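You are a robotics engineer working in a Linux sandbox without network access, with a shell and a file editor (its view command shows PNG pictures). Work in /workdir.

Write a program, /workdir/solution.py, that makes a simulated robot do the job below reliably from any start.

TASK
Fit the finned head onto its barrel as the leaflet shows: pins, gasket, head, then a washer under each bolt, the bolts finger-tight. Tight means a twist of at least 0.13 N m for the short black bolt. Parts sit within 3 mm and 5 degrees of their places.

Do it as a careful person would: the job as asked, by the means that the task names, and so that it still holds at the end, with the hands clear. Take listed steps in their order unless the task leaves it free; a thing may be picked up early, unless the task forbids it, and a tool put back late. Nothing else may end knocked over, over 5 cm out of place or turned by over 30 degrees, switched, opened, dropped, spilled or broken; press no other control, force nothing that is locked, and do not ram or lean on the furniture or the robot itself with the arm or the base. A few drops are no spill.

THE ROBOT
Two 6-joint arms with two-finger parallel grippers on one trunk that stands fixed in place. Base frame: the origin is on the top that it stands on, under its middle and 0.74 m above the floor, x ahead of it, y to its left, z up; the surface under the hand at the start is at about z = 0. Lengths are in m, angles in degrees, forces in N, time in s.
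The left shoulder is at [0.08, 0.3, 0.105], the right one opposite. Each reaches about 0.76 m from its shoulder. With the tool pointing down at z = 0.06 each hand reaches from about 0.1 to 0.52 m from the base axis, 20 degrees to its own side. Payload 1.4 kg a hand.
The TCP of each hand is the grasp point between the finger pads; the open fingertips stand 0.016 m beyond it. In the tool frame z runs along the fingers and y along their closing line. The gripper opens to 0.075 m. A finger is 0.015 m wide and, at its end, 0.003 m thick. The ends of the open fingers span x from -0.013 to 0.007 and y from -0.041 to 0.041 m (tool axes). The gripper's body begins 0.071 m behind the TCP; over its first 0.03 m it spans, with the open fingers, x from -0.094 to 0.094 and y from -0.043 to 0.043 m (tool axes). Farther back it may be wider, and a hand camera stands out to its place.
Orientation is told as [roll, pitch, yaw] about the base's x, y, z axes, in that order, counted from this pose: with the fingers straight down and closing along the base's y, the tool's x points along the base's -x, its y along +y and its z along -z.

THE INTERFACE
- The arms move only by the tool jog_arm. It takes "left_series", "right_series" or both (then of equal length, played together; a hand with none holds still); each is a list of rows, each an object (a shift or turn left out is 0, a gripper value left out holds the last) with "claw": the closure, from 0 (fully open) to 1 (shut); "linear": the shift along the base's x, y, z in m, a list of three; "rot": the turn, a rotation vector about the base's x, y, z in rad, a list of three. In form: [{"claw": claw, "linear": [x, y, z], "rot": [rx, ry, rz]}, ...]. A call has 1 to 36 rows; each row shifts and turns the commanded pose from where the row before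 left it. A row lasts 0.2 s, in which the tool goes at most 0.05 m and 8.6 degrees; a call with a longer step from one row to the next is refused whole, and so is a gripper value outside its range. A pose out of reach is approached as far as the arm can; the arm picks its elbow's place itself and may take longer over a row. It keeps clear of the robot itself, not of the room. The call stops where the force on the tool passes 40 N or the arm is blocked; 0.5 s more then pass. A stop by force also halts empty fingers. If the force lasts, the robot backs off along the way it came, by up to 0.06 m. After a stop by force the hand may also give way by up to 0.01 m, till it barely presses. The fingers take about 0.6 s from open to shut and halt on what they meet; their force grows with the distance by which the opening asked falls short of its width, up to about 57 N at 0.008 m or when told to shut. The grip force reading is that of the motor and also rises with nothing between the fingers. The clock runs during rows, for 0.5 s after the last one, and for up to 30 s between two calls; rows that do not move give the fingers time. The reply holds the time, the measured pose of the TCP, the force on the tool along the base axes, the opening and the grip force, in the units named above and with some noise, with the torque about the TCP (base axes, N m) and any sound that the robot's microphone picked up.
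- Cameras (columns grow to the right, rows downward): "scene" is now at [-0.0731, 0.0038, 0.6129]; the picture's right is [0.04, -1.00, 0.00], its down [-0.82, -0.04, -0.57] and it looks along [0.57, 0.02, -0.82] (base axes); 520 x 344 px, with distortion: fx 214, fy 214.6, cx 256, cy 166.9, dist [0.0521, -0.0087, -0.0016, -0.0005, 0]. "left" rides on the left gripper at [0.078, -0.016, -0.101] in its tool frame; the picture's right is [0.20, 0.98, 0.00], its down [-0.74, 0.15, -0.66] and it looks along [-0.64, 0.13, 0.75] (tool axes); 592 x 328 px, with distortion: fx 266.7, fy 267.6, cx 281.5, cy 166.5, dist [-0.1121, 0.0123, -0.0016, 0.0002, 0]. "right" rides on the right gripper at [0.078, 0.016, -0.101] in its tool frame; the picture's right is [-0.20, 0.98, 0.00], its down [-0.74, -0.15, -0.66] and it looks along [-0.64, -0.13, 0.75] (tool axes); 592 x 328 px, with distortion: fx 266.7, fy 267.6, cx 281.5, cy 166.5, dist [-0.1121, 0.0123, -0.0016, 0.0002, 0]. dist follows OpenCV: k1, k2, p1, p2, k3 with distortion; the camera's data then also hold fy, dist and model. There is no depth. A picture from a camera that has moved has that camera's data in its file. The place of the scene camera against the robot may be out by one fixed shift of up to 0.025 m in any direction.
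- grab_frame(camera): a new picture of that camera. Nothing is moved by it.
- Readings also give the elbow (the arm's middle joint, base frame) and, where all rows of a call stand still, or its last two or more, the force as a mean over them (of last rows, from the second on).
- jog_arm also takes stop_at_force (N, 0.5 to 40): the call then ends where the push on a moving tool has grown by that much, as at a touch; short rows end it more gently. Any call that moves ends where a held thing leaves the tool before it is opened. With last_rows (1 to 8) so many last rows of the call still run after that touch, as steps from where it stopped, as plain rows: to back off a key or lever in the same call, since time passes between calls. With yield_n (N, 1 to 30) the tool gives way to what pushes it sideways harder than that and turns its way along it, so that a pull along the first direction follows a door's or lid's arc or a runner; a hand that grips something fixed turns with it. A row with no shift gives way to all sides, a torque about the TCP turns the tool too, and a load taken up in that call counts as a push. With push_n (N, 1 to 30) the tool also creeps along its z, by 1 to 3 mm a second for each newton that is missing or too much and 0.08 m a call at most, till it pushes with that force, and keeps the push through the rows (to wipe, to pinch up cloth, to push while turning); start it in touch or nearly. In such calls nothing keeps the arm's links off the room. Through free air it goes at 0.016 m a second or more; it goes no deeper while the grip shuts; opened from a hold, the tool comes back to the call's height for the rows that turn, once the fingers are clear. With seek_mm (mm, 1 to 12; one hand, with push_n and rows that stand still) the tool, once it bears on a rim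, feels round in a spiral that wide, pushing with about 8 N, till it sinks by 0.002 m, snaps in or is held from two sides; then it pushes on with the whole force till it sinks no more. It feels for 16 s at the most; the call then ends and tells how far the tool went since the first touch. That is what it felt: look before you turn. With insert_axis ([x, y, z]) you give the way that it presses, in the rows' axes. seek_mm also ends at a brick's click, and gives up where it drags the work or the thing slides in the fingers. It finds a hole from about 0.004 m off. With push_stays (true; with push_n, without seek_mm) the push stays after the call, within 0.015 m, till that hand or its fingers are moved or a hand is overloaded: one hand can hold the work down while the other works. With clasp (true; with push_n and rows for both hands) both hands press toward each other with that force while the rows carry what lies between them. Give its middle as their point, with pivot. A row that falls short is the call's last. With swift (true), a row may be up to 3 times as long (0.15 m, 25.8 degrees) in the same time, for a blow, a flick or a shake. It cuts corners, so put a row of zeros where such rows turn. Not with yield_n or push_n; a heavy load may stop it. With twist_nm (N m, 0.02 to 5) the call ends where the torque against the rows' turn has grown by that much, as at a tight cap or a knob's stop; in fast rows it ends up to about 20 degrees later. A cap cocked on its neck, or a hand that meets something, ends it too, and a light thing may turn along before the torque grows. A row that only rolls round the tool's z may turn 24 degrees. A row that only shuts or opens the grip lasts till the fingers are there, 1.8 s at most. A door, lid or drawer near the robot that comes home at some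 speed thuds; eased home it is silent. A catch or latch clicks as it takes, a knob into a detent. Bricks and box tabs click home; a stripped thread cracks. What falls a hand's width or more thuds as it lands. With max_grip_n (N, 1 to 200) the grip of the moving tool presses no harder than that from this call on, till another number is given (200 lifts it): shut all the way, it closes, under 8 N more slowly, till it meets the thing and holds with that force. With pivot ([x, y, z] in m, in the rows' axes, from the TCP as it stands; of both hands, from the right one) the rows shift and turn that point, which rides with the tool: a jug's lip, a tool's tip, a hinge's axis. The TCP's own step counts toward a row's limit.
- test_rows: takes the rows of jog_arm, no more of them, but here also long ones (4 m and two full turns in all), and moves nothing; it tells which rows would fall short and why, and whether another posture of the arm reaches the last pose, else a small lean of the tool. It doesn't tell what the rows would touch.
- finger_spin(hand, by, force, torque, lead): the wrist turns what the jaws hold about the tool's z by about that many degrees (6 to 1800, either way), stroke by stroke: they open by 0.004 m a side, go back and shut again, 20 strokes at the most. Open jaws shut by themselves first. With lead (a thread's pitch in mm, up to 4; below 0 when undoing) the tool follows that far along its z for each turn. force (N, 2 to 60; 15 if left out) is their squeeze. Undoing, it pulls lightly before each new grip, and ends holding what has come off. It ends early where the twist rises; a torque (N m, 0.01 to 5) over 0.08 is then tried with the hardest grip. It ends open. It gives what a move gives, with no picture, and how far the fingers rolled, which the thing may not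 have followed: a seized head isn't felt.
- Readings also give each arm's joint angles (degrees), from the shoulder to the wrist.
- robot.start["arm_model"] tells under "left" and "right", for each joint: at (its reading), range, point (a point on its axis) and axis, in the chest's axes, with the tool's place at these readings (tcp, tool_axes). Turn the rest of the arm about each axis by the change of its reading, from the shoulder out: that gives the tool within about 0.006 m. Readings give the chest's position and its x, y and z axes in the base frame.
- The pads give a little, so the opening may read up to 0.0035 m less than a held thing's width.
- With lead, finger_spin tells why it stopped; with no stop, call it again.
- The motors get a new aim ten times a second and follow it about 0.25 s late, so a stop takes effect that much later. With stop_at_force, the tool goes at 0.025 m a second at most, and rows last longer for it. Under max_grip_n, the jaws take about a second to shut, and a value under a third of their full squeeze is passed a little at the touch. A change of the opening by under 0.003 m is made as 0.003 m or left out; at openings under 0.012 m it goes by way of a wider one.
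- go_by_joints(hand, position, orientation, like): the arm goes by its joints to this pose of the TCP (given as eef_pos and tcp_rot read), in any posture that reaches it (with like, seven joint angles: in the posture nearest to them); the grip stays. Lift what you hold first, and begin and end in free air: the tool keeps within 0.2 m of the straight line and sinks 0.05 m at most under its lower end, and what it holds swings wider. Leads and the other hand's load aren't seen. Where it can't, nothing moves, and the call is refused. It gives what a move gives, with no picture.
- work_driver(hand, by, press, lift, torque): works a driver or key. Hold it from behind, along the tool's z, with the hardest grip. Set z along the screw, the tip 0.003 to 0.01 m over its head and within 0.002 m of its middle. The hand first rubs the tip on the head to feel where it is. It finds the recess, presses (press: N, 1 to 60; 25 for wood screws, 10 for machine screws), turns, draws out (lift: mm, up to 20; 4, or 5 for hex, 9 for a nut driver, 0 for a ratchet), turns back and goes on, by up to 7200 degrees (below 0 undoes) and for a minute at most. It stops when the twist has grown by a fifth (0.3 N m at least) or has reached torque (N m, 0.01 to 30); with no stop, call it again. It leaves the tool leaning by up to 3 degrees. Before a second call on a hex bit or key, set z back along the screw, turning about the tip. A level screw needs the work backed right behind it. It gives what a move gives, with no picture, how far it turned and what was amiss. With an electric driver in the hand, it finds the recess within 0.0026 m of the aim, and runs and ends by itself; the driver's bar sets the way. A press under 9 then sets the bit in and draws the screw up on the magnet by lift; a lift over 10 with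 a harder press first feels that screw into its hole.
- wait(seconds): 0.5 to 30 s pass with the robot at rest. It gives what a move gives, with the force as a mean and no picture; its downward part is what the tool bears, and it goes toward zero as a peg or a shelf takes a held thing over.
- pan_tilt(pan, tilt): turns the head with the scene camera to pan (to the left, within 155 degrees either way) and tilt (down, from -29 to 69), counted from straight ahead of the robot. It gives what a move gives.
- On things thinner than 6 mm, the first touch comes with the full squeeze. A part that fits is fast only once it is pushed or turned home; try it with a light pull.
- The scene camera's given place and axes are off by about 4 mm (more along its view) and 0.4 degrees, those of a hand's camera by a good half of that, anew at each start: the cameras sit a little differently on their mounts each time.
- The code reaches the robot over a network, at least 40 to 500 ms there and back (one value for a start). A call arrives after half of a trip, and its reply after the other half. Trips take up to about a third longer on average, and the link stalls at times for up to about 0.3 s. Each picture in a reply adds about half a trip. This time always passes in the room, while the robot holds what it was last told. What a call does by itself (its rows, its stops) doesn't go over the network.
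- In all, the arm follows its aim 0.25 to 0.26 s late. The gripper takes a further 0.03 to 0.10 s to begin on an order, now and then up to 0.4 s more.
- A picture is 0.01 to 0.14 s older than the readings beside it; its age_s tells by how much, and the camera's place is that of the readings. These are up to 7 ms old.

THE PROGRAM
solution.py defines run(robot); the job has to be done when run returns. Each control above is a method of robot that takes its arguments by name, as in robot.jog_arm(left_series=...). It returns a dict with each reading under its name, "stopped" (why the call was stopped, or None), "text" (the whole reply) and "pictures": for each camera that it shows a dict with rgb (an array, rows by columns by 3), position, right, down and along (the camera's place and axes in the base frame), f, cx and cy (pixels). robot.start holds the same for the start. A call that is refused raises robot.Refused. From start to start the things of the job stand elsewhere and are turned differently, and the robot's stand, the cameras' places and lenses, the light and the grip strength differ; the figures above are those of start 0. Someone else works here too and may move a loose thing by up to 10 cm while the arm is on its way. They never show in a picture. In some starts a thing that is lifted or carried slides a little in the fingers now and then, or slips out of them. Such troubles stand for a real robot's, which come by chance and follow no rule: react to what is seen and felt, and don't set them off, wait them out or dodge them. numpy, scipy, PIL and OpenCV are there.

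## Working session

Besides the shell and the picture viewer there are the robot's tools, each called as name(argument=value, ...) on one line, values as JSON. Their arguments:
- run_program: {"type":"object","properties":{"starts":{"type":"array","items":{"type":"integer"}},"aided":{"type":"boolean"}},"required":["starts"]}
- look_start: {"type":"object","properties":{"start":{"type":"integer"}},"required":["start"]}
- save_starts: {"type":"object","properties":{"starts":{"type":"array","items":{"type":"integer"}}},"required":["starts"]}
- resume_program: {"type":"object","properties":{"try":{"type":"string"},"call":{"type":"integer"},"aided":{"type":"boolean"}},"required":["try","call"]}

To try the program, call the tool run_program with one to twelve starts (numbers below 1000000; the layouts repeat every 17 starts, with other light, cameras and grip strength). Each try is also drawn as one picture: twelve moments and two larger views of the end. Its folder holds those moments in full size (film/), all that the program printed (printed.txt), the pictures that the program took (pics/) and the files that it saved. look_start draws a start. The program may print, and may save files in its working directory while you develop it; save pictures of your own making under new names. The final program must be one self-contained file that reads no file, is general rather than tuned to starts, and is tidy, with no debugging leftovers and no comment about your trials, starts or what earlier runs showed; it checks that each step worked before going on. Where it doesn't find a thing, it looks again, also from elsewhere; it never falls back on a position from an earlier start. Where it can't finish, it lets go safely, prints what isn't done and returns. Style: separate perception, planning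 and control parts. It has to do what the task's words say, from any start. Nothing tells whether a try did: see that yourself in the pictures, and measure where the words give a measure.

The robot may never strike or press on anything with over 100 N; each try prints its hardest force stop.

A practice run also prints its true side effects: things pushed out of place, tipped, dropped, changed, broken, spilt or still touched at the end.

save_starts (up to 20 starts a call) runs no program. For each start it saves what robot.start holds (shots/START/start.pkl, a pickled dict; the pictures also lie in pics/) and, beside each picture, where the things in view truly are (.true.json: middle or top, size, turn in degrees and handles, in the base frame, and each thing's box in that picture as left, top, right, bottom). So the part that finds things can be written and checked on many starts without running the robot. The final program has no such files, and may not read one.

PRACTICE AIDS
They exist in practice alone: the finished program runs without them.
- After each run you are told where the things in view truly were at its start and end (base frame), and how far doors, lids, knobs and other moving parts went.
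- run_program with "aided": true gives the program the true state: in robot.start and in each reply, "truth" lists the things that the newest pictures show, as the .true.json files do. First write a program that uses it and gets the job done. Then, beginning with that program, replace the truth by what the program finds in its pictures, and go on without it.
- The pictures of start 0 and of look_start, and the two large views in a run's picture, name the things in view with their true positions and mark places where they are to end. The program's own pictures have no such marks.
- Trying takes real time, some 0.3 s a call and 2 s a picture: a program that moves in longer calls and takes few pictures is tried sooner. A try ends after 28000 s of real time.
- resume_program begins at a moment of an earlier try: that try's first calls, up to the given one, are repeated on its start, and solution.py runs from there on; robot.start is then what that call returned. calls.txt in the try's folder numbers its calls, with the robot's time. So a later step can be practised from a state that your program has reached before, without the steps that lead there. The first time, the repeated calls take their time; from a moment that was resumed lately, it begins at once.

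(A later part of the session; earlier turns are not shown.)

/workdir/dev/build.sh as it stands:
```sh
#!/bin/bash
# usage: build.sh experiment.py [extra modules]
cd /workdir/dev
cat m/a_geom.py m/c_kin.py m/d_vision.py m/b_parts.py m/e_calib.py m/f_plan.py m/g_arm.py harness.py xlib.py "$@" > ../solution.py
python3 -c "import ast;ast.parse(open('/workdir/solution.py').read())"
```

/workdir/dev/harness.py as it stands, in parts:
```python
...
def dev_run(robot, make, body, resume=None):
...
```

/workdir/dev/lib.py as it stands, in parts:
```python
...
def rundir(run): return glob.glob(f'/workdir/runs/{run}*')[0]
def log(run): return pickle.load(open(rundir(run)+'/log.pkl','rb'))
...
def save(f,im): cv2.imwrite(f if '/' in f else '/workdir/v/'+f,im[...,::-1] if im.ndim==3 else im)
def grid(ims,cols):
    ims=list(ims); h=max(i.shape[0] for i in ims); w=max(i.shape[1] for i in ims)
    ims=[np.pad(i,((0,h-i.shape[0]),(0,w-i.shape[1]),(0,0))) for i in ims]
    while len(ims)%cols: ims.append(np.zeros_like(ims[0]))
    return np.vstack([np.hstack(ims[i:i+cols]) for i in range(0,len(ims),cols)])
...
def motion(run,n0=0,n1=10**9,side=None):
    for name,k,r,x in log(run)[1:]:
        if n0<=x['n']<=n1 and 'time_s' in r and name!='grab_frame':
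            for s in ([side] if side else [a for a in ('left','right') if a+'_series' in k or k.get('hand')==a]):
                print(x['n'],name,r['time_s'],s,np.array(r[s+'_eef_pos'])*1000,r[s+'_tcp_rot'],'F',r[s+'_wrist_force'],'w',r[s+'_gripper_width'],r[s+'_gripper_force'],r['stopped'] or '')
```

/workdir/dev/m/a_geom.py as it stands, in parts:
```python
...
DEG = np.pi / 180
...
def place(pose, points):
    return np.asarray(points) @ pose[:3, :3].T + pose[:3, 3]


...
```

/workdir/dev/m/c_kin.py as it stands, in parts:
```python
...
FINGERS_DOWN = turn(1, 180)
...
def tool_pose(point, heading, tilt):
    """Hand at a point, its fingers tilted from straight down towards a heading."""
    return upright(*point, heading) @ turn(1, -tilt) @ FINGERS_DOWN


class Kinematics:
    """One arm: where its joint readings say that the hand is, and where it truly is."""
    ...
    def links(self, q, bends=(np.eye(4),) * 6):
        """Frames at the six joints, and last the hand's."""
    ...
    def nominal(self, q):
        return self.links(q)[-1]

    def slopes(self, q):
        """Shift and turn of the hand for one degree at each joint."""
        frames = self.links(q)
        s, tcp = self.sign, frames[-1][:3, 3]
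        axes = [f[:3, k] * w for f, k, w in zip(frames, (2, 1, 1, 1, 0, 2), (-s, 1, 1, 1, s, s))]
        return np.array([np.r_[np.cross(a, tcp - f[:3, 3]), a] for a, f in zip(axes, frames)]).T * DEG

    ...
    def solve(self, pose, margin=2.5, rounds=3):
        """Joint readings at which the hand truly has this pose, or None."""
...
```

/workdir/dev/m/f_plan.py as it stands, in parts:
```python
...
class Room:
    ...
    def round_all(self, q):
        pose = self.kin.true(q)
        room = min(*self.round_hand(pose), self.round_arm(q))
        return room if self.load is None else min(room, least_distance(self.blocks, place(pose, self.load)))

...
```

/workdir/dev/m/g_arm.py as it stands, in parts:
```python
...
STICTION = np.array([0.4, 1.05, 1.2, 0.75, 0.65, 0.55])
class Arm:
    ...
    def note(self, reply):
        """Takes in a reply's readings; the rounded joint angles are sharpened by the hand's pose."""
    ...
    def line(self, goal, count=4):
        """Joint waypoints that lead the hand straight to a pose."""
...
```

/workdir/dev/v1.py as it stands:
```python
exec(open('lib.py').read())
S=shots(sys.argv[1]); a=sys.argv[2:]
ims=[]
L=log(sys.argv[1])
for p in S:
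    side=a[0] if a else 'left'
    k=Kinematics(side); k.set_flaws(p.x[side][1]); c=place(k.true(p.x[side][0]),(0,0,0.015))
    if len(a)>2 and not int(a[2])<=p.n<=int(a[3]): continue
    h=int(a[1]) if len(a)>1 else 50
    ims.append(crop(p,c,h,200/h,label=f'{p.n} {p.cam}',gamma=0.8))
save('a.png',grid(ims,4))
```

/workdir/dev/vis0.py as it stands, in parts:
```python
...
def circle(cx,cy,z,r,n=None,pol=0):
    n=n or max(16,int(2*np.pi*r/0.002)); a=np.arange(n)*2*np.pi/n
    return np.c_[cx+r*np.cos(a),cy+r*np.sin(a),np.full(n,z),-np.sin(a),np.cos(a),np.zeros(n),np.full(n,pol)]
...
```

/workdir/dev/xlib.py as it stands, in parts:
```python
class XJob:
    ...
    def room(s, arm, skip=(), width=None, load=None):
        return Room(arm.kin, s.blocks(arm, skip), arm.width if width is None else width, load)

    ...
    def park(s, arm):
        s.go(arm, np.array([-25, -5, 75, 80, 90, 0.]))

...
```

resume_program(try="010_start6", call=81, aided=true)

```text
start 6: the program ran to its end; ended at 290 s after 81 calls; force stops 0; side effects: none; picture: runs/011_start6/film.png
truly, at the start (base frame, m): finned cylinder barrel middle [0.358, 0.019, 0.045], turned -90.0 degrees; locating pin middle [0.31, 0.172, 0.02], turned 119.0 degrees; locating pin middle [0.378, 0.196, 0.02], turned 69.0 degrees; copper head gasket middle [0.367, 0.279, 0.023], turned -81.0 degrees; finned cylinder head middle [0.277, -0.178, 0.036], turned 123.0 degrees; thick washer middle [0.313, -0.297, 0.018], turned -90.0 degrees; thick washer middle [0.313, -0.347, 0.018], turned -90.0 degrees; thick washer middle [0.373, -0.297, 0.018], turned -90.0 degrees; thick washer middle [0.373, -0.347, 0.018], turned -90.0 degrees; short black bolt middle [0.443, -0.166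, 0.037], turned -90.0 degrees; short black bolt middle [0.443, -0.216, 0.037], turned -90.0 degrees; short black bolt middle [0.431, -0.366, 0.016], turned -52.0 degrees; short black bolt middle [0.419, -0.3, 0.016], turned 3.0 degrees; gasket board middle [0.371, 0.244, 0.011], turned -81.0 degrees; bolt board middle [0.368, -0.241, 0.019], turned -90.0 degrees; leaflet middle [0.625, -0.025, 0.133], turned -91.0 degrees
truly, at the end (base frame, m): finned cylinder barrel middle [0.358, 0.019, 0.045], turned -90.0 degrees; locating pin middle [0.35, 0.062, 0.09], turned 105.0 degrees; locating pin middle [0.357, -0.029, 0.095], turned -20.0 degrees; copper head gasket middle [0.345, 0.026, 0.102], turned -90.0 degrees; finned cylinder head middle [0.277, -0.178, 0.036], turned 123.0 degrees; thick washer middle [0.313, -0.297, 0.018], turned -90.0 degrees; thick washer middle [0.313, -0.347, 0.018], turned -90.0 degrees; thick washer middle [0.373, -0.297, 0.018], turned -90.0 degrees; thick washer middle [0.373, -0.347, 0.018], turned -90.0 degrees; short black bolt middle [0.443, -0.166, 0.037], turned -90.0 degrees; short black bolt middle [0.443, -0.216, 0.037], turned -90.0 degrees; short black bolt middle [0.431, -0.366, 0.016], turned -52.0 degrees; short black bolt middle [0.419, -0.3, 0.016], turned 3.0 degrees; bolt board middle [0.368, -0.241, 0.019], turned -90.0 degrees; leaflet middle [0.625, -0.025, 0.133], turned -91.0 degrees; gasket board middle [0.371, 0.244, 0.011], turned -81.0 degrees
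```

```bash
cd /workdir; cat runs/011_start6/out.txt; cd dev; python3 v1.py 011 left 80
```

```text
[82 160s] sunk left [350.8   61.12 109.21] F [-0.7  1.3 -0.5] T [ 0.   -0.01  0.  ] w 0.0085 58.9
[85 165s] pin ([0.35, 0.062, 0.09], 108.0, 0) ([0.378, 0.196, 0.02], 69.0, 0)
[85 165s] best left head -18 az -18 tilt 20 room 9.0 40.0 [ 18.39   4.81 119.98  31.98  88.89   1.06]
[96 182s] aligned 7 left [371.   198.41  35.09] err [-2.29  0.87  0.32  0.17  0.34 -0.  ] F [-2.1 -0.2  2.6] T [-0.04  0.06 -0.07] w 0.0245 0.1
[98 184s] grip left [372.51 197.9   35.62] err [-0.78  0.35  0.85  0.06  0.02 -0.01] F [-0.7  0.3 -0.9] T [0.02 0.03 0.02] w 0.0086 59.2
[101 186s] pin ([0.35, 0.062, 0.09], 108.0, 0) ([0.381, 0.194, 0.047], 69.0, 0)
[101 186s] best left head -88 az -48 tilt 20 room -20.5 -33.9 [ 46.83  26.08  72.56  62.21  75.11 -38.69]
[111 201s] aligned 7 left [359.81 -12.82 124.97] err [ 9.92  5.69  3.46  0.34 -0.65  1.65] F [ 2.8 -1.8  0.2] T [0.02 0.11 0.04] w 0.0085 59.5
      | left hand out of reach, approached as far as the arm can: row 1 (row 1: the arm would meet the other arm; short by 0.017 m and 4.0 degrees)
[112 201s] left barrel score 0.77 shown 0.62 [ 0.89 -0.96  2.17  0.22 -0.41 -0.22]
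[112 201s] pin ([0.35, 0.062, 0.09], 108.0, 0) ([0.362, -0.018, 0.108], 0.0, 1)
[113 205s] sunk left [360.42  -8.71 122.25] F [-1.9  2.2 -1.6] T [-0.01  0.   -0.04] w 0.0085 59.3
[116 210s] pin ([0.35, 0.062, 0.09], 108.0, 0) ([0.361, -0.014, 0.102], 0.0, 0)
[118 216s] CHECKPOINT pins call 118
[[-0.   -1.    0.   -0.04]
 [-0.97  0.    0.26 -0.01]
 [-0.26  0.   -0.97  0.01]
 [ 0.    0.    0.    1.  ]]
[129 235s] aligned 7 left [368.21 321.06  38.85] err [ 3.92  0.26  7.04  0.27 -1.1  -0.15] F [-0.8 -0.4 -2.5] T [-0.01 -0.05 -0.02] w 0.0445 0.0
[131 238s] grip left [366.68 321.65  38.96] err [ 2.4   0.84  7.16  0.47 -0.73 -0.09] F [-0.5  0.  -0.3] T [ 0.06 -0.06  0.02] w 0.0284 28.2
[133 238s] inhand gasket score 0.88 shown 0.88 [-0.68  0.37  1.57  0.19  0.08  0.17]
[133 238s] head gasket ([0.367, 0.277, 0.023], -81.0, 0)
[135 242s] inhand gasket score 0.71 shown 0.88 [-0.07  0.03 -0.2   0.04 -0.13 -0.14]
[135 242s] head gasket ([0.367, 0.283, 0.058], -80.0, 1)
[137 248s] inhand gasket score 0.71 shown 0.88 [ 0.02 -0.1   0.05  0.03 -0.01  0.12]
[146 264s] aligned 7 left [352.95  60.18 119.21] err [-0.41  0.35 -2.03  0.79  0.7  -0.18] F [-0.9  0.5 -3.8] T [ 0.04 -0.01 -0.02] w 0.0284 28.0
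[147 264s] inhand gasket score 0.83 shown 0.87 [-0.09 -0.3   4.89  0.66 -4.21 -0.21]
[147 264s] head gasket ([0.345, 0.019, 0.108], -91.0, 3)
[150 272s] CHECKPOINT gasket_hover call 150
[151 276s] sunk left [351.67  66.91 115.52] F [-1.6  2.  -3.5] T [ 0.03 -0.01  0.03] w 0.0284 28.1
[152 276s] inhand gasket score 0.84 shown 0.87 [-0.13 -0.19  4.81  0.76 -4.32 -0.34]
[153 276s] head gasket ([0.345, 0.027, 0.104], -90.0, 2)
[153 276s] pin ([0.35, 0.062, 0.09], 105.0, 0) ([0.357, -0.029, 0.095], -20.0, 90)
[156 278s] head gasket ([0.345, 0.026, 0.102], -90.0, 1)
[156 278s] pin ([0.35, 0.062, 0.09], 105.0, 1) ([0.357, -0.029, 0.095], -20.0, 90)
[160 284s] head gasket ([0.345, 0.026, 0.102], -90.0, 1)
[160 284s] pin ([0.35, 0.062, 0.09], 105.0, 1) ([0.357, -0.029, 0.095], -20.0, 90)
[160 284s] barrel ([0.358, 0.019, 0.045], -90.0, 0)
[162 290s] CHECKPOINT gasket call 162
[162 290s] end; real 146 s
```

View /workdir/v/a.png

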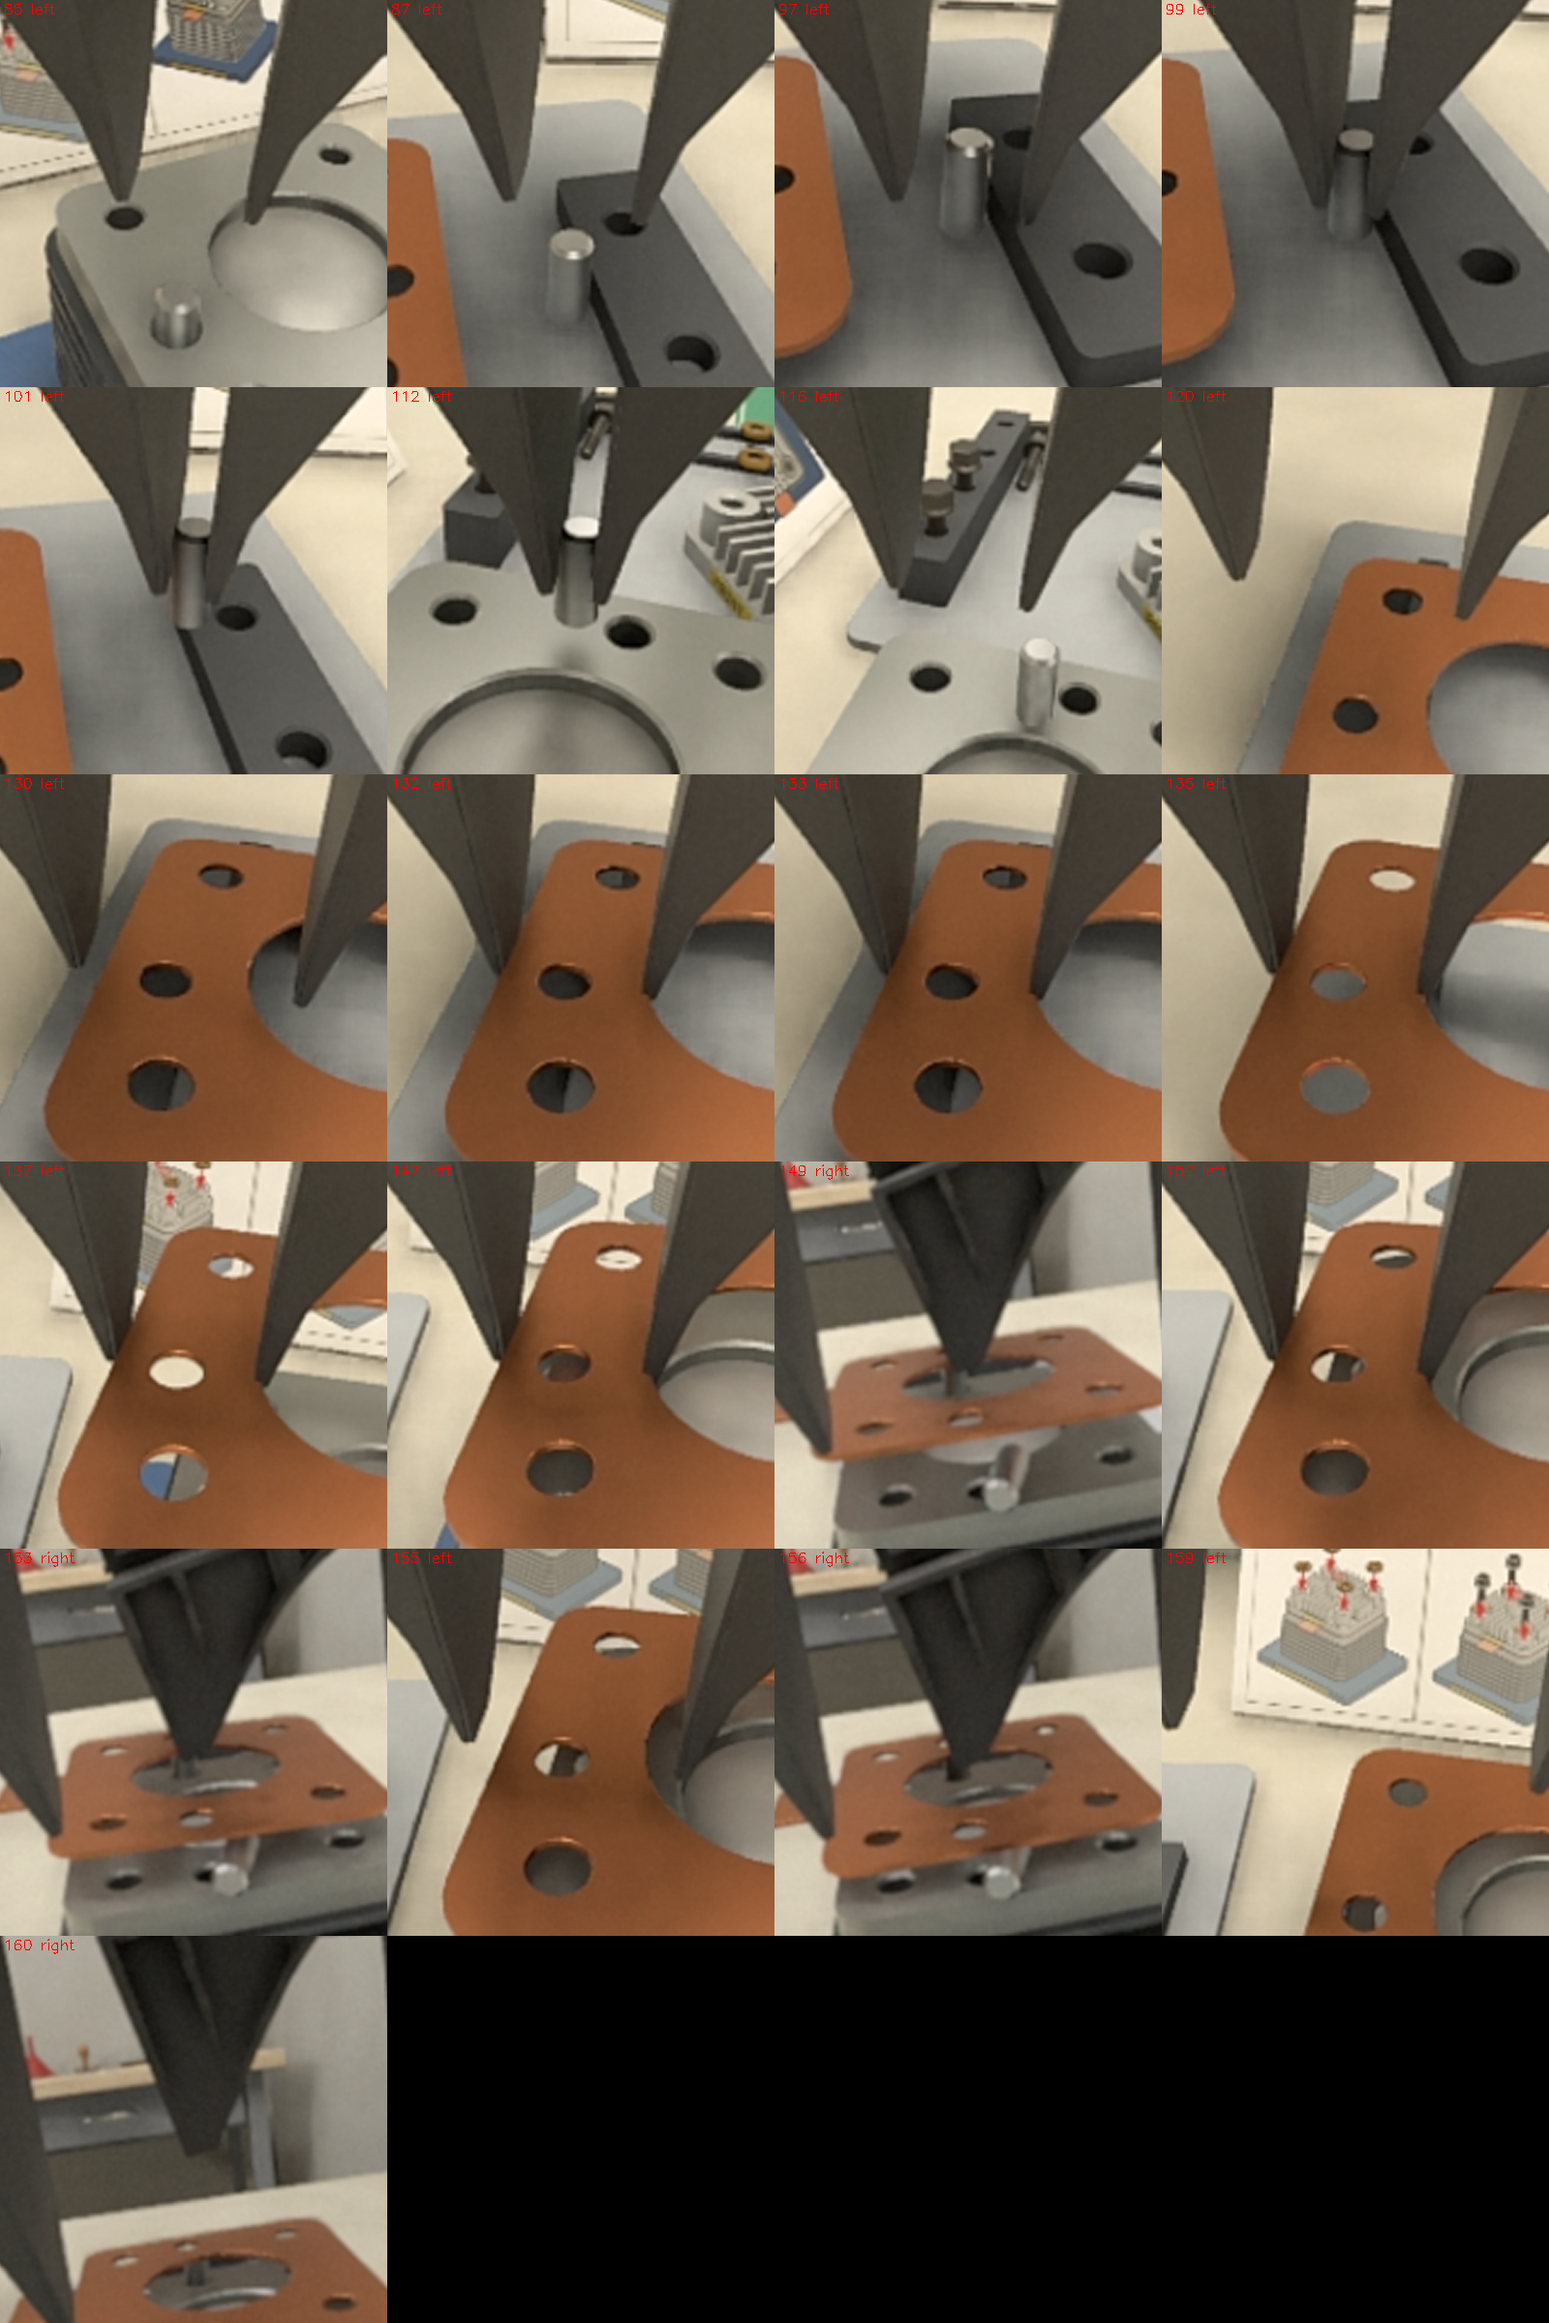

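```bash
cd /workdir/dev; cat > x4.py <<'E'


def body(j):
    A = list(j.arms.values()); rng = np.random.default_rng(int(1e4 * abs(j.robot.start['left_eef_pos'][2]))); D = []
    for a in A: j.park(a)
    def play(seqs):
        k = {}
        for a, s in zip(A, seqs):
            P = [a.kin.nominal(q) for q in [a.aim] + s]; a.aim = s[-1]
            k[a.side + '_series'] = [{'linear': list(g[:3]), 'rot': list(g[3:])} for g in map(gap, P, P[1:])]
        r = j.robot.jog_arm(**k)
        for a in A: a.note(r)
        if 'short' in r['text']: print('SHORT')
    for i in range(12):
        for a in A:
            while True:
                r = rng.uniform(0.2, 0.5); az = rng.uniform(20, 35) * a.kin.sign
                q = a.kin.solve(tool_pose(a.kin.base + r * np.array([np.cos(az * DEG), np.sin(az * DEG), 0]) + Z * rng.uniform(0.09, 0.19), az + rng.uniform(-70, 70), rng.uniform(0, 40)), 6)
                if q is not None and q[1] > -28 and j.room(a).round_all(q) > 0.035: break
            P = a.kin.nominal(q)
            a.note(j.robot.go_by_joints(hand=a.side, position=list(P[:3, 3]), orientation=list(Rotation.from_matrix((P @ FINGERS_DOWN)[:3, :3]).as_euler('xyz', degrees=True)), like=list(np.insert(q, 2, 0)))); a.aim = q
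        for n in (2, 8):
            sg = [rng.choice([-1, 1], 6) for a in A]
            for d in (1, -1):
                q0 = [a.reading for a in A]
                play([list(np.linspace(a.aim, a.reading + 3 * d * s, n + 1)[1:]) + [a.reading + 3 * d * s] * 3 for a, s in zip(A, sg)])
                for a, q, s in zip(A, q0, sg): D.append(('ramp', a.side, n, q, a.aim - q, a.reading - q, a.force, a.torque))
        for k in range(12):
            q0 = [a.reading for a in A]; hold = 1 + (k % 3 == 2)
            kick = [STICTION * rng.uniform(0.9, 2.6 if hold == 1 else 2.0, 6) * rng.choice([-1, 1], 6) * (rng.random(6) < 0.7) for a in A]
            play([[q] * 2 + [q + kk] * hold + [q] * 2 for q, kk in zip(q0, kick)])
            for a, q, kk in zip(A, q0, kick): D.append(('pulse', a.side, hold, q, kk, a.reading - q, a.force, a.torque))
    pickle.dump(D, open('fr.pkl', 'wb'))


def run(robot): dev_run(robot, XJob, body)
E
./build.sh x4.py
```

```text
(no output)
```

run_program(starts=[6,12], aided=true)

```text
start 6: the program ran to its end; ended at 421 s after 218 calls; force stops 0; side effects: none; picture: runs/012_start6/film.png
truly, at the start (base frame, m): finned cylinder barrel middle [0.358, 0.019, 0.045], turned -90.0 degrees; locating pin middle [0.31, 0.172, 0.02], turned 119.0 degrees; locating pin middle [0.378, 0.196, 0.02], turned 69.0 degrees; copper head gasket middle [0.367, 0.279, 0.023], turned -81.0 degrees; finned cylinder head middle [0.277, -0.178, 0.036], turned 123.0 degrees; thick washer middle [0.313, -0.297, 0.018], turned -90.0 degrees; thick washer middle [0.313, -0.347, 0.018], turned -90.0 degrees; thick washer middle [0.373, -0.297, 0.018], turned -90.0 degrees; thick washer middle [0.373, -0.347, 0.018], turned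 -90.0 degrees; short black bolt middle [0.443, -0.166, 0.037], turned -90.0 degrees; short black bolt middle [0.443, -0.216, 0.037], turned -90.0 degrees; short black bolt middle [0.431, -0.366, 0.016], turned -52.0 degrees; short black bolt middle [0.419, -0.3, 0.016], turned 3.0 degrees; gasket board middle [0.371, 0.244, 0.011], turned -81.0 degrees; bolt board middle [0.368, -0.241, 0.019], turned -90.0 degrees; leaflet middle [0.625, -0.025, 0.133], turned -91.0 degrees
truly, at the end (base frame, m): finned cylinder barrel middle [0.358, 0.019, 0.045], turned -90.0 degrees; locating pin middle [0.31, 0.172, 0.02], turned 119.0 degrees; locating pin middle [0.378, 0.196, 0.02], turned 69.0 degrees; copper head gasket middle [0.367, 0.279, 0.023], turned -81.0 degrees; finned cylinder head middle [0.277, -0.178, 0.036], turned 123.0 degrees; thick washer middle [0.313, -0.297, 0.018], turned -90.0 degrees; thick washer middle [0.313, -0.347, 0.018], turned -90.0 degrees; thick washer middle [0.373, -0.297, 0.018], turned -90.0 degrees; thick washer middle [0.373, -0.347, 0.018], turned -90.0 degrees; short black bolt middle [0.443, -0.166, 0.037], turned -90.0 degrees; short black bolt middle [0.443, -0.216, 0.037], turned -90.0 degrees; short black bolt middle [0.431, -0.366, 0.016], turned -52.0 degrees; short black bolt middle [0.419, -0.3, 0.016], turned 3.0 degrees; bolt board middle [0.368, -0.241, 0.019], turned -90.0 degrees; white wiping cloth middle [0.304, -0.673, 0.018], its own corners [[0.345, -0.757, 0.001], [0.268, -0.72, 0.001], [0.257, -0.673, 0.001], [0.34, -0.543, 0.001]], 30% lying open; gasket board middle [0.371, 0.244, 0.011], turned -81.0 degrees

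start 12: the program ran to its end; ended at 41 s after 23 calls; force stops 0; side effects: none; picture: runs/012_start12/film.png
truly, at the start (base frame, m): finned cylinder barrel middle [0.358, 0.036, 0.045], turned -83.0 degrees; locating pin middle [0.272, 0.261, 0.02], turned 72.0 degrees; locating pin middle [0.449, 0.263, 0.02], turned -91.0 degrees; copper head gasket middle [0.367, 0.292, 0.023], turned -88.0 degrees; finned cylinder head middle [0.301, -0.145, 0.036], turned -100.0 degrees; thick washer middle [0.313, -0.297, 0.018], turned -90.0 degrees; thick washer middle [0.313, -0.347, 0.018], turned -90.0 degrees; thick washer middle [0.373, -0.297, 0.018], turned -90.0 degrees; thick washer middle [0.373, -0.347, 0.018], turned -90.0 degrees; short black bolt middle [0.41, -0.2, 0.016], turned -56.0 degrees; short black bolt middle [0.447, -0.458, 0.008], turned 153.0 degrees; short black bolt middle [0.323, -0.243, 0.016], turned 154.0 degrees; short black bolt middle [0.35, -0.385, 0.012], turned -97.0 degrees; gasket board middle [0.367, 0.257, 0.011], turned -88.0 degrees; bolt board middle [0.368, -0.241, 0.019], turned -90.0 degrees; leaflet middle [0.597, 0.001, 0.133], turned -91.0 degrees
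truly, at the end (base frame, m): finned cylinder barrel middle [0.358, 0.036, 0.045], turned -83.0 degrees; locating pin middle [0.272, 0.261, 0.02], turned 72.0 degrees; locating pin middle [0.449, 0.263, 0.02], turned -91.0 degrees; copper head gasket middle [0.367, 0.292, 0.023], turned -88.0 degrees; finned cylinder head middle [0.301, -0.145, 0.036], turned -100.0 degrees; thick washer middle [0.313, -0.297, 0.018], turned -90.0 degrees; thick washer middle [0.313, -0.347, 0.018], turned -90.0 degrees; thick washer middle [0.373, -0.297, 0.018], turned -90.0 degrees; thick washer middle [0.373, -0.347, 0.018], turned -90.0 degrees; short black bolt middle [0.41, -0.2, 0.016], turned -56.0 degrees; short black bolt middle [0.447, -0.458, 0.008], turned 153.0 degrees; short black bolt middle [0.323, -0.243, 0.016], turned 154.0 degrees; short black bolt middle [0.35, -0.385, 0.012], turned -97.0 degrees; white wiping cloth middle [0.304, -0.673, 0.018], its own corners [[0.345, -0.757, 0.001], [0.268, -0.72, 0.001], [0.257, -0.673, 0.001], [0.34, -0.543, 0.001]], 30% lying open; bolt board middle [0.368, -0.241, 0.019], turned -90.0 degrees; gasket board middle [0.367, 0.257, 0.011], turned -88.0 degrees
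```

```bash
cd /workdir; cat runs/012_start6/out.txt runs/012_start12/out.txt | cut -c1-400; cd dev; cat > fr1.py <<'E'
exec(open('lib.py').read())
D=pickle.load(open(rundir('012_start6')+'/fr.pkl','rb')); K={s:Kinematics(s) for s in ('left','right')}
def load(s,q):
    k=K[s]; F=k.links(q); P=[f[:3,3] for f in F]
    ms=[((P[1]+P[2])/2,1.2,1),((P[2]+P[3])/2,1.0,2),(P[4],0.45,3),(place(F[-1],(-0.03,0,-0.11)),0.95,5)]
    ax=[f[:3,a]*w for f,a,w in zip(F,(2,1,1,1,0,2),(-k.sign,1,1,1,k.sign,k.sign))]
    return np.array([sum(m*9.81*np.cross(p-P[i],-Z)@ax[i] for p,m,l in ms if l>=i) for i in range(6)])
W=260
def plot(x,y,c,xr,yr,t):
    im=np.full((W,W+40,3),255,np.uint8); f=lambda a,b:(int((a-xr[0])/(xr[1]-xr[0])*(W+40)),int(W-(b-yr[0])/(yr[1]-yr[0])*W))
    for v in np.arange(-3,3.1,.5): cv2.line(im,f(xr[0],v),f(xr[1],v),(200,200,200) if v else (0,0,0),1)
    for v in np.arange(-9,9,1.): cv2.line(im,f(v,yr[0]),f(v,yr[1]),(200,200,200) if v else (0,0,0),1)
    for a,b,cc in zip(x,y,c): cv2.circle(im,f(a,b),2,cc,-1)
    cv2.putText(im,t,(3,12),0,.45,(0,0,0),1); return cv2.rectangle(im,(0,0),(W+39,W-1),(0,0,0))
ims=[]
for s in K:
  for i in range(6):
    R=[d for d in D if d[0]=='ramp' and d[1]==s]; g=np.array([load(s,d[3])[i] for d in R]); lag=np.array([d[4][i]-d[5][i] for d in R])
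    ims.append(plot(g,lag,[(255,0,0) if d[2]==2 else (0,0,255) for d in R],(g.min()-.2,g.max()+.2),(-2,2),f'{s} q{i+1} lag/load'))
  for i in range(6):
    R=[d for d in D if d[0]=='pulse' and d[1]==s]
    ims.append(plot([d[4][i] for d in R],[d[5][i] for d in R],[(255,0,0) if d[2]==1 else (0,0,255) for d in R],(-2.7*STICTION[i],2.7*STICTION[i]),(-1.5,1.5),f'{s} q{i+1} move/kick'))
save('a.png',grid(ims,6))
E
python3 fr1.py
```

```text
[218 421s] end; real 246 s
Traceback (most recent call last):
  File "solution.py", line 863, in dev_run
    try: body(job)
         ~~~~^^^^^
  File "solution.py", line 1006, in body
    play([list(np.linspace(a.aim, a.reading + 3 * d * s, n + 1)[1:]) + [a.reading + 3 * d * s] * 3 for a, s in zip(A, sg)])
    ~~~~^^^^^^^^^^^^^^^^^^^^^^^^^^^^^^^^^^^^^^^^^^^^^^^^^^^^^^^^^^^^^^^^^^^^^^^^^^^^^^^^^^^^^^^^^^^^^^^^^^^^^^^^^^^^^^^^^^^
  File "solution.py", line 991, in play
    r = j.robot.jog_arm(**k)
  File "solution.py", line 824, in call
    r = getattr(s.robot, name)(**k)
Refused: row 1 steps farther than a row can; nothing moved
[23 40s] end; real 34 s
```

View /workdir/v/a.png

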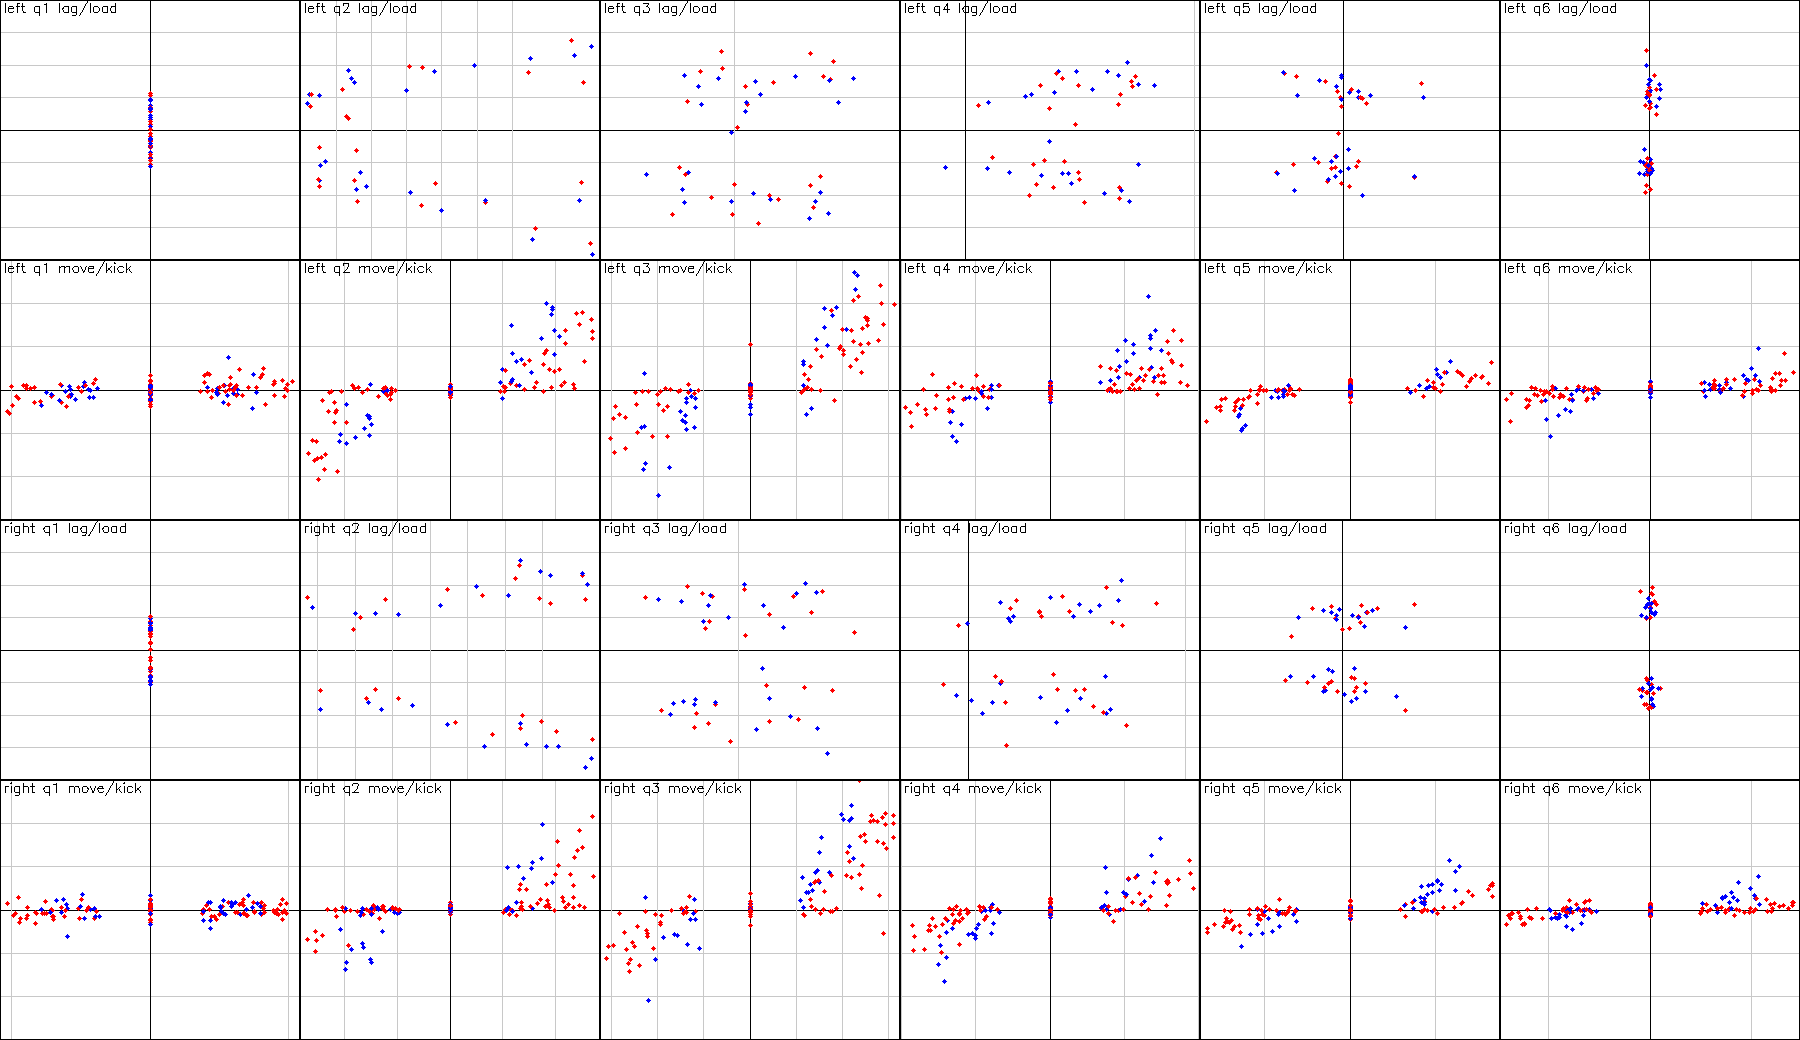

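```bash
cd /workdir/dev; cat > fr2.py <<'E'
exec(open('fr1.py').read().split('W=260')[0])
from scipy.optimize import least_squares
for i in range(6):
    R=[d for d in D if d[0]=='ramp']; g=np.array([load(d[1],d[3])[i] for d in R]); lag=np.array([d[4][i]-d[5][i] for d in R]); sg=np.sign([d[4][i] for d in R]); n=np.array([d[2] for d in R])
    A=np.c_[sg,sg*np.abs(g),np.ones(len(g))*(i>0)]; c=np.linalg.lstsq(A,lag,rcond=None)[0]; r=lag-A@c
    print('q',i+1,c.round(3),'sd fast %.2f slow %.2f'%(r[n==2].std(),r[n==8].std()),'load',g.min().round(2),g.max().round(2),end=' | ')
    for hold in (1,2):
        R=[d for d in D if d[0]=='pulse' and d[2]==hold and d[4][i]!=0]; g=np.array([load(d[1],d[3])[i] for d in R]); k=np.array([d[4][i] for d in R]); m=np.array([d[5][i] for d in R])
        band=c[0]+c[1]*np.abs(g); f=lambda x:np.sign(k)*x[0]*np.maximum(np.abs(k-x[2])-x[1]*band,0)-m
        o=least_squares(f,[.4,1,0]); print('hold',hold,o.x,'sd %.2f'%f(o.x).std(),end=' ')
    print()
for name,k,r,x in log('012_start12')[1:]:
    if name=='go_by_joints': s=k['hand']; print(np.array(k['like']),np.array(r[s+'_joint angles']),[l for l in r['text'].split('\n') if not l.startswith(('left_','right_','chest','head pan'))])
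E
python3 fr2.py; python3 -c "
exec(open('lib.py').read())
L=log('012_start12')
for name,k,r,x in L[-3:]: print(name,r['left_joint angles'],r['right_joint angles'],x['left'][3],x['right'][3])
"
```

```text
q 1 [0.3 0.  0. ] sd fast 0.16 slow 0.13 load 0.0 0.0 | hold 1 [0.1  1.48 0.11] sd 0.09 hold 2 [0.1  1.38 0.03] sd 0.10 
q 2 [ 0.34  0.11 -0.13] sd fast 0.31 slow 0.18 load 1.73 10.29 | hold 1 [ 0.51  1.73 -0.2 ] sd 0.13 hold 2 [ 0.6   1.11 -0.19] sd 0.16 
q 3 [-0.85  0.32 -0.12] sd fast 0.44 slow 0.26 load 4.59 5.52 | hold 1 [ 0.45  1.7  -0.32] sd 0.27 hold 2 [ 0.63  1.14 -0.23] sd 0.31 
q 4 [ 0.55  0.28 -0.06] sd fast 0.34 slow 0.19 load -0.11 0.86 | hold 1 [ 0.34  1.38 -0.13] sd 0.12 hold 2 [ 0.7   1.04 -0.08] sd 0.16 
q 5 [ 0.53  0.76 -0.02] sd fast 0.17 slow 0.17 load -0.17 0.21 | hold 1 [ 0.29  1.55 -0.01] sd 0.06 hold 2 [ 0.62  1.22 -0.04] sd 0.09 
q 6 [ 0.56  1.83 -0.02] sd fast 0.46 slow 0.14 load -0.01 0.02 | hold 1 [0.23 1.56 0.05] sd 0.07 hold 2 [ 0.42  1.03 -0.01] sd 0.10 
[-36.22 -26.91   0.   127.09  44.44  70.77 -27.02] [-35.8 -26.1   0.  126.1  48.   72.7 -24.9] ['time_s: 7.1']
[-33.85  -2.     0.    99.04  62.77  75.26 -38.61] [-33.4  -1.9   0.   98.2  66.   77.9 -33.8] ['time_s: 8.3']
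[-23.31  19.94   0.    84.98  34.81  93.03   3.27] [-23.5  18.9   0.   87.   35.7  91.2   0.9] ['time_s: 39.2']
[-30.93   6.22   0.    91.72  65.67 102.62  38.35] [-31.3   5.3   0.   93.1  66.4 100.3  32.3] ['time_s: 40.5']
jog_arm [-36.5, -26.0, 0.0, 127.8, 49.2, 73.2, -25.7] [-33.2, 1.0, 0.0, 99.6, 67.3, 78.0, -33.9] [-36.53 -26.09 127.79  49.08  73.17 -25.67] [-33.17   0.09  99.6   66.84  78.01 -34.09]
go_by_joints [-23.5, 18.9, 0.0, 87.0, 35.7, 91.2, 0.9] [-33.1, 1.0, 0.0, 99.6, 67.3, 78.0, -33.9] [-36.53 -26.09 127.79  49.08  73.17 -25.67] [-33.17   0.09  99.6   66.84  78.01 -34.09]
go_by_joints [-23.4, 19.0, 0.0, 86.0, 35.4, 92.7, 2.8] [-31.3, 5.3, 0.0, 93.1, 66.4, 100.3, 32.3] [-23.31  19.94  84.98  34.81  93.03   3.27] [-33.17   0.09  99.6   66.84  78.01 -34.09]
```

```bash
cd /workdir/dev; cat > fr3.py <<'E'
exec(open('fr1.py').read().split('W=260')[0])
R=[d for d in D if d[0]=='ramp' and d[2]==8]
tau=np.array([K[d[1]].slopes(d[3]+d[5]).T@np.r_[d[6],d[7]]/DEG for d in R]); lag=np.array([d[4]-d[5] for d in R])
for i in range(6):
    c=np.polyfit(lag[:,i],tau[:,i],1); print(i+1,'Nm/rad',c[0]/DEG,'off',c[1],'sd deg',(tau[:,i]-np.polyval(c,lag[:,i])).std()/abs(c[0]))
E
python3 fr3.py; python3 -c "
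exec(open('lib.py').read())
motion('011',102,115,'left')
for name,k,r,x in log('011')[1:]:
    if 103<=x['n']<=106: print([l for l in r['text'].split('\n') if 'short' in l or 'reach' in l], x['left'][3]-x['left'][0])
"
```

```text
1 Nm/rad -12.909094611599972 off 0.0170157918331228 sd deg 0.8176268558743527
2 Nm/rad -1.3601900988890725 off 0.01841533601156899 sd deg 14.95405718101203
3 Nm/rad -36.3065712339928 off -0.05659503049251795 sd deg 0.5283238999319976
4 Nm/rad 0.4980798473682949 off 0.010673224851743641 sd deg 48.15160673418649
5 Nm/rad -3.561780916423004 off -0.010239416041507982 sd deg 1.6835304629552645
6 Nm/rad -1.8041465080845356 off -0.000777721027530442 sd deg 1.3428633298913364
102 jog_arm 190.9 left [363.9 -15.8 150.1] [2.6, -23.3, -85.6] F [3.5, 2.5, -2.5] w 0.0085 59.0 
103 jog_arm 192.8 left [354.7 -18.9 131.4] [1.1, -22.6, -86.0] F [2.5, -2.5, 1.3] w 0.0085 59.0 
104 jog_arm 193.8 left [354.2 -20.6 131.8] [1.3, -23.3, -86.5] F [2.6, -2.2, 0.9] w 0.0085 59.0 
105 jog_arm 194.8 left [354.7 -21.8 132.3] [1.5, -23.6, -86.9] F [3.7, -1.8, 1.2] w 0.0085 58.9 
106 jog_arm 195.8 left [354.8 -22.1 132.3] [1.6, -23.6, -86.9] F [3.3, -2.0, 0.1] w 0.0085 59.0 
107 jog_arm 196.8 left [354.8 -22.1 132.3] [1.6, -23.7, -86.9] F [3.1, -1.5, 0.2] w 0.0085 58.9 
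108 jog_arm 197.8 left [354.8 -22.2 132.3] [1.7, -23.7, -87.0] F [3.5, -1.7, 0.1] w 0.0085 59.0 
109 jog_arm 198.7 left [354.9 -22.2 132.3] [1.7, -23.7, -87.0] F [2.8, -0.9, 0.5] w 0.0085 59.6 
110 jog_arm 199.7 left [354.9 -22.2 132.3] [1.7, -23.7, -87.0] F [3.5, -2.4, 0.1] w 0.0085 58.7 
111 jog_arm 200.7 left [354.9 -22.2 132.4] [1.7, -23.7, -87.0] F [2.8, -1.8, 0.2] w 0.0085 59.5 
113 jog_arm 205.2 left [356.5 -16.7 130.2] [1.2, -23.1, -86.2] F [-1.9, 2.2, -1.6] w 0.0085 59.3 
114 jog_arm 207.0 left [356.6 -16.6 130.3] [1.1, -23.1, -86.1] F [-2.9, 1.4, -0.9] w 0.0245 0.1 
115 jog_arm 209.6 left [369.8  -6.1 165.2] [3.7, -22.4, -85.1] F [3.1, -0.9, -1.0] w 0.0245 0.1 
['left hand out of reach, approached as far as the arm can: row 5 (row 5: the arm would meet the other arm; short by 0.006 m and 1.0 degrees)'] [ 2.24 -1.37  6.84 -4.88 -1.99 -0.65]
['left hand out of reach, approached as far as the arm can: row 1 (row 1: the arm would meet the other arm; short by 0.015 m and 5.0 degrees)'] [ 1.46 -1.11  2.57 -2.98 -1.11 -0.59]
['left hand out of reach, approached as far as the arm can: row 1 (row 1: the arm would meet the other arm; short by 0.02 m and 6.0 degrees)'] [ 1.5  -0.76  1.97 -2.23 -0.79 -0.56]
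['left hand out of reach, approached as far as the arm can: row 1 (row 1: the arm would meet the other arm; short by 0.024 m and 6.0 degrees)'] [ 1.55 -0.76  1.96 -1.96 -0.78 -0.41]
```

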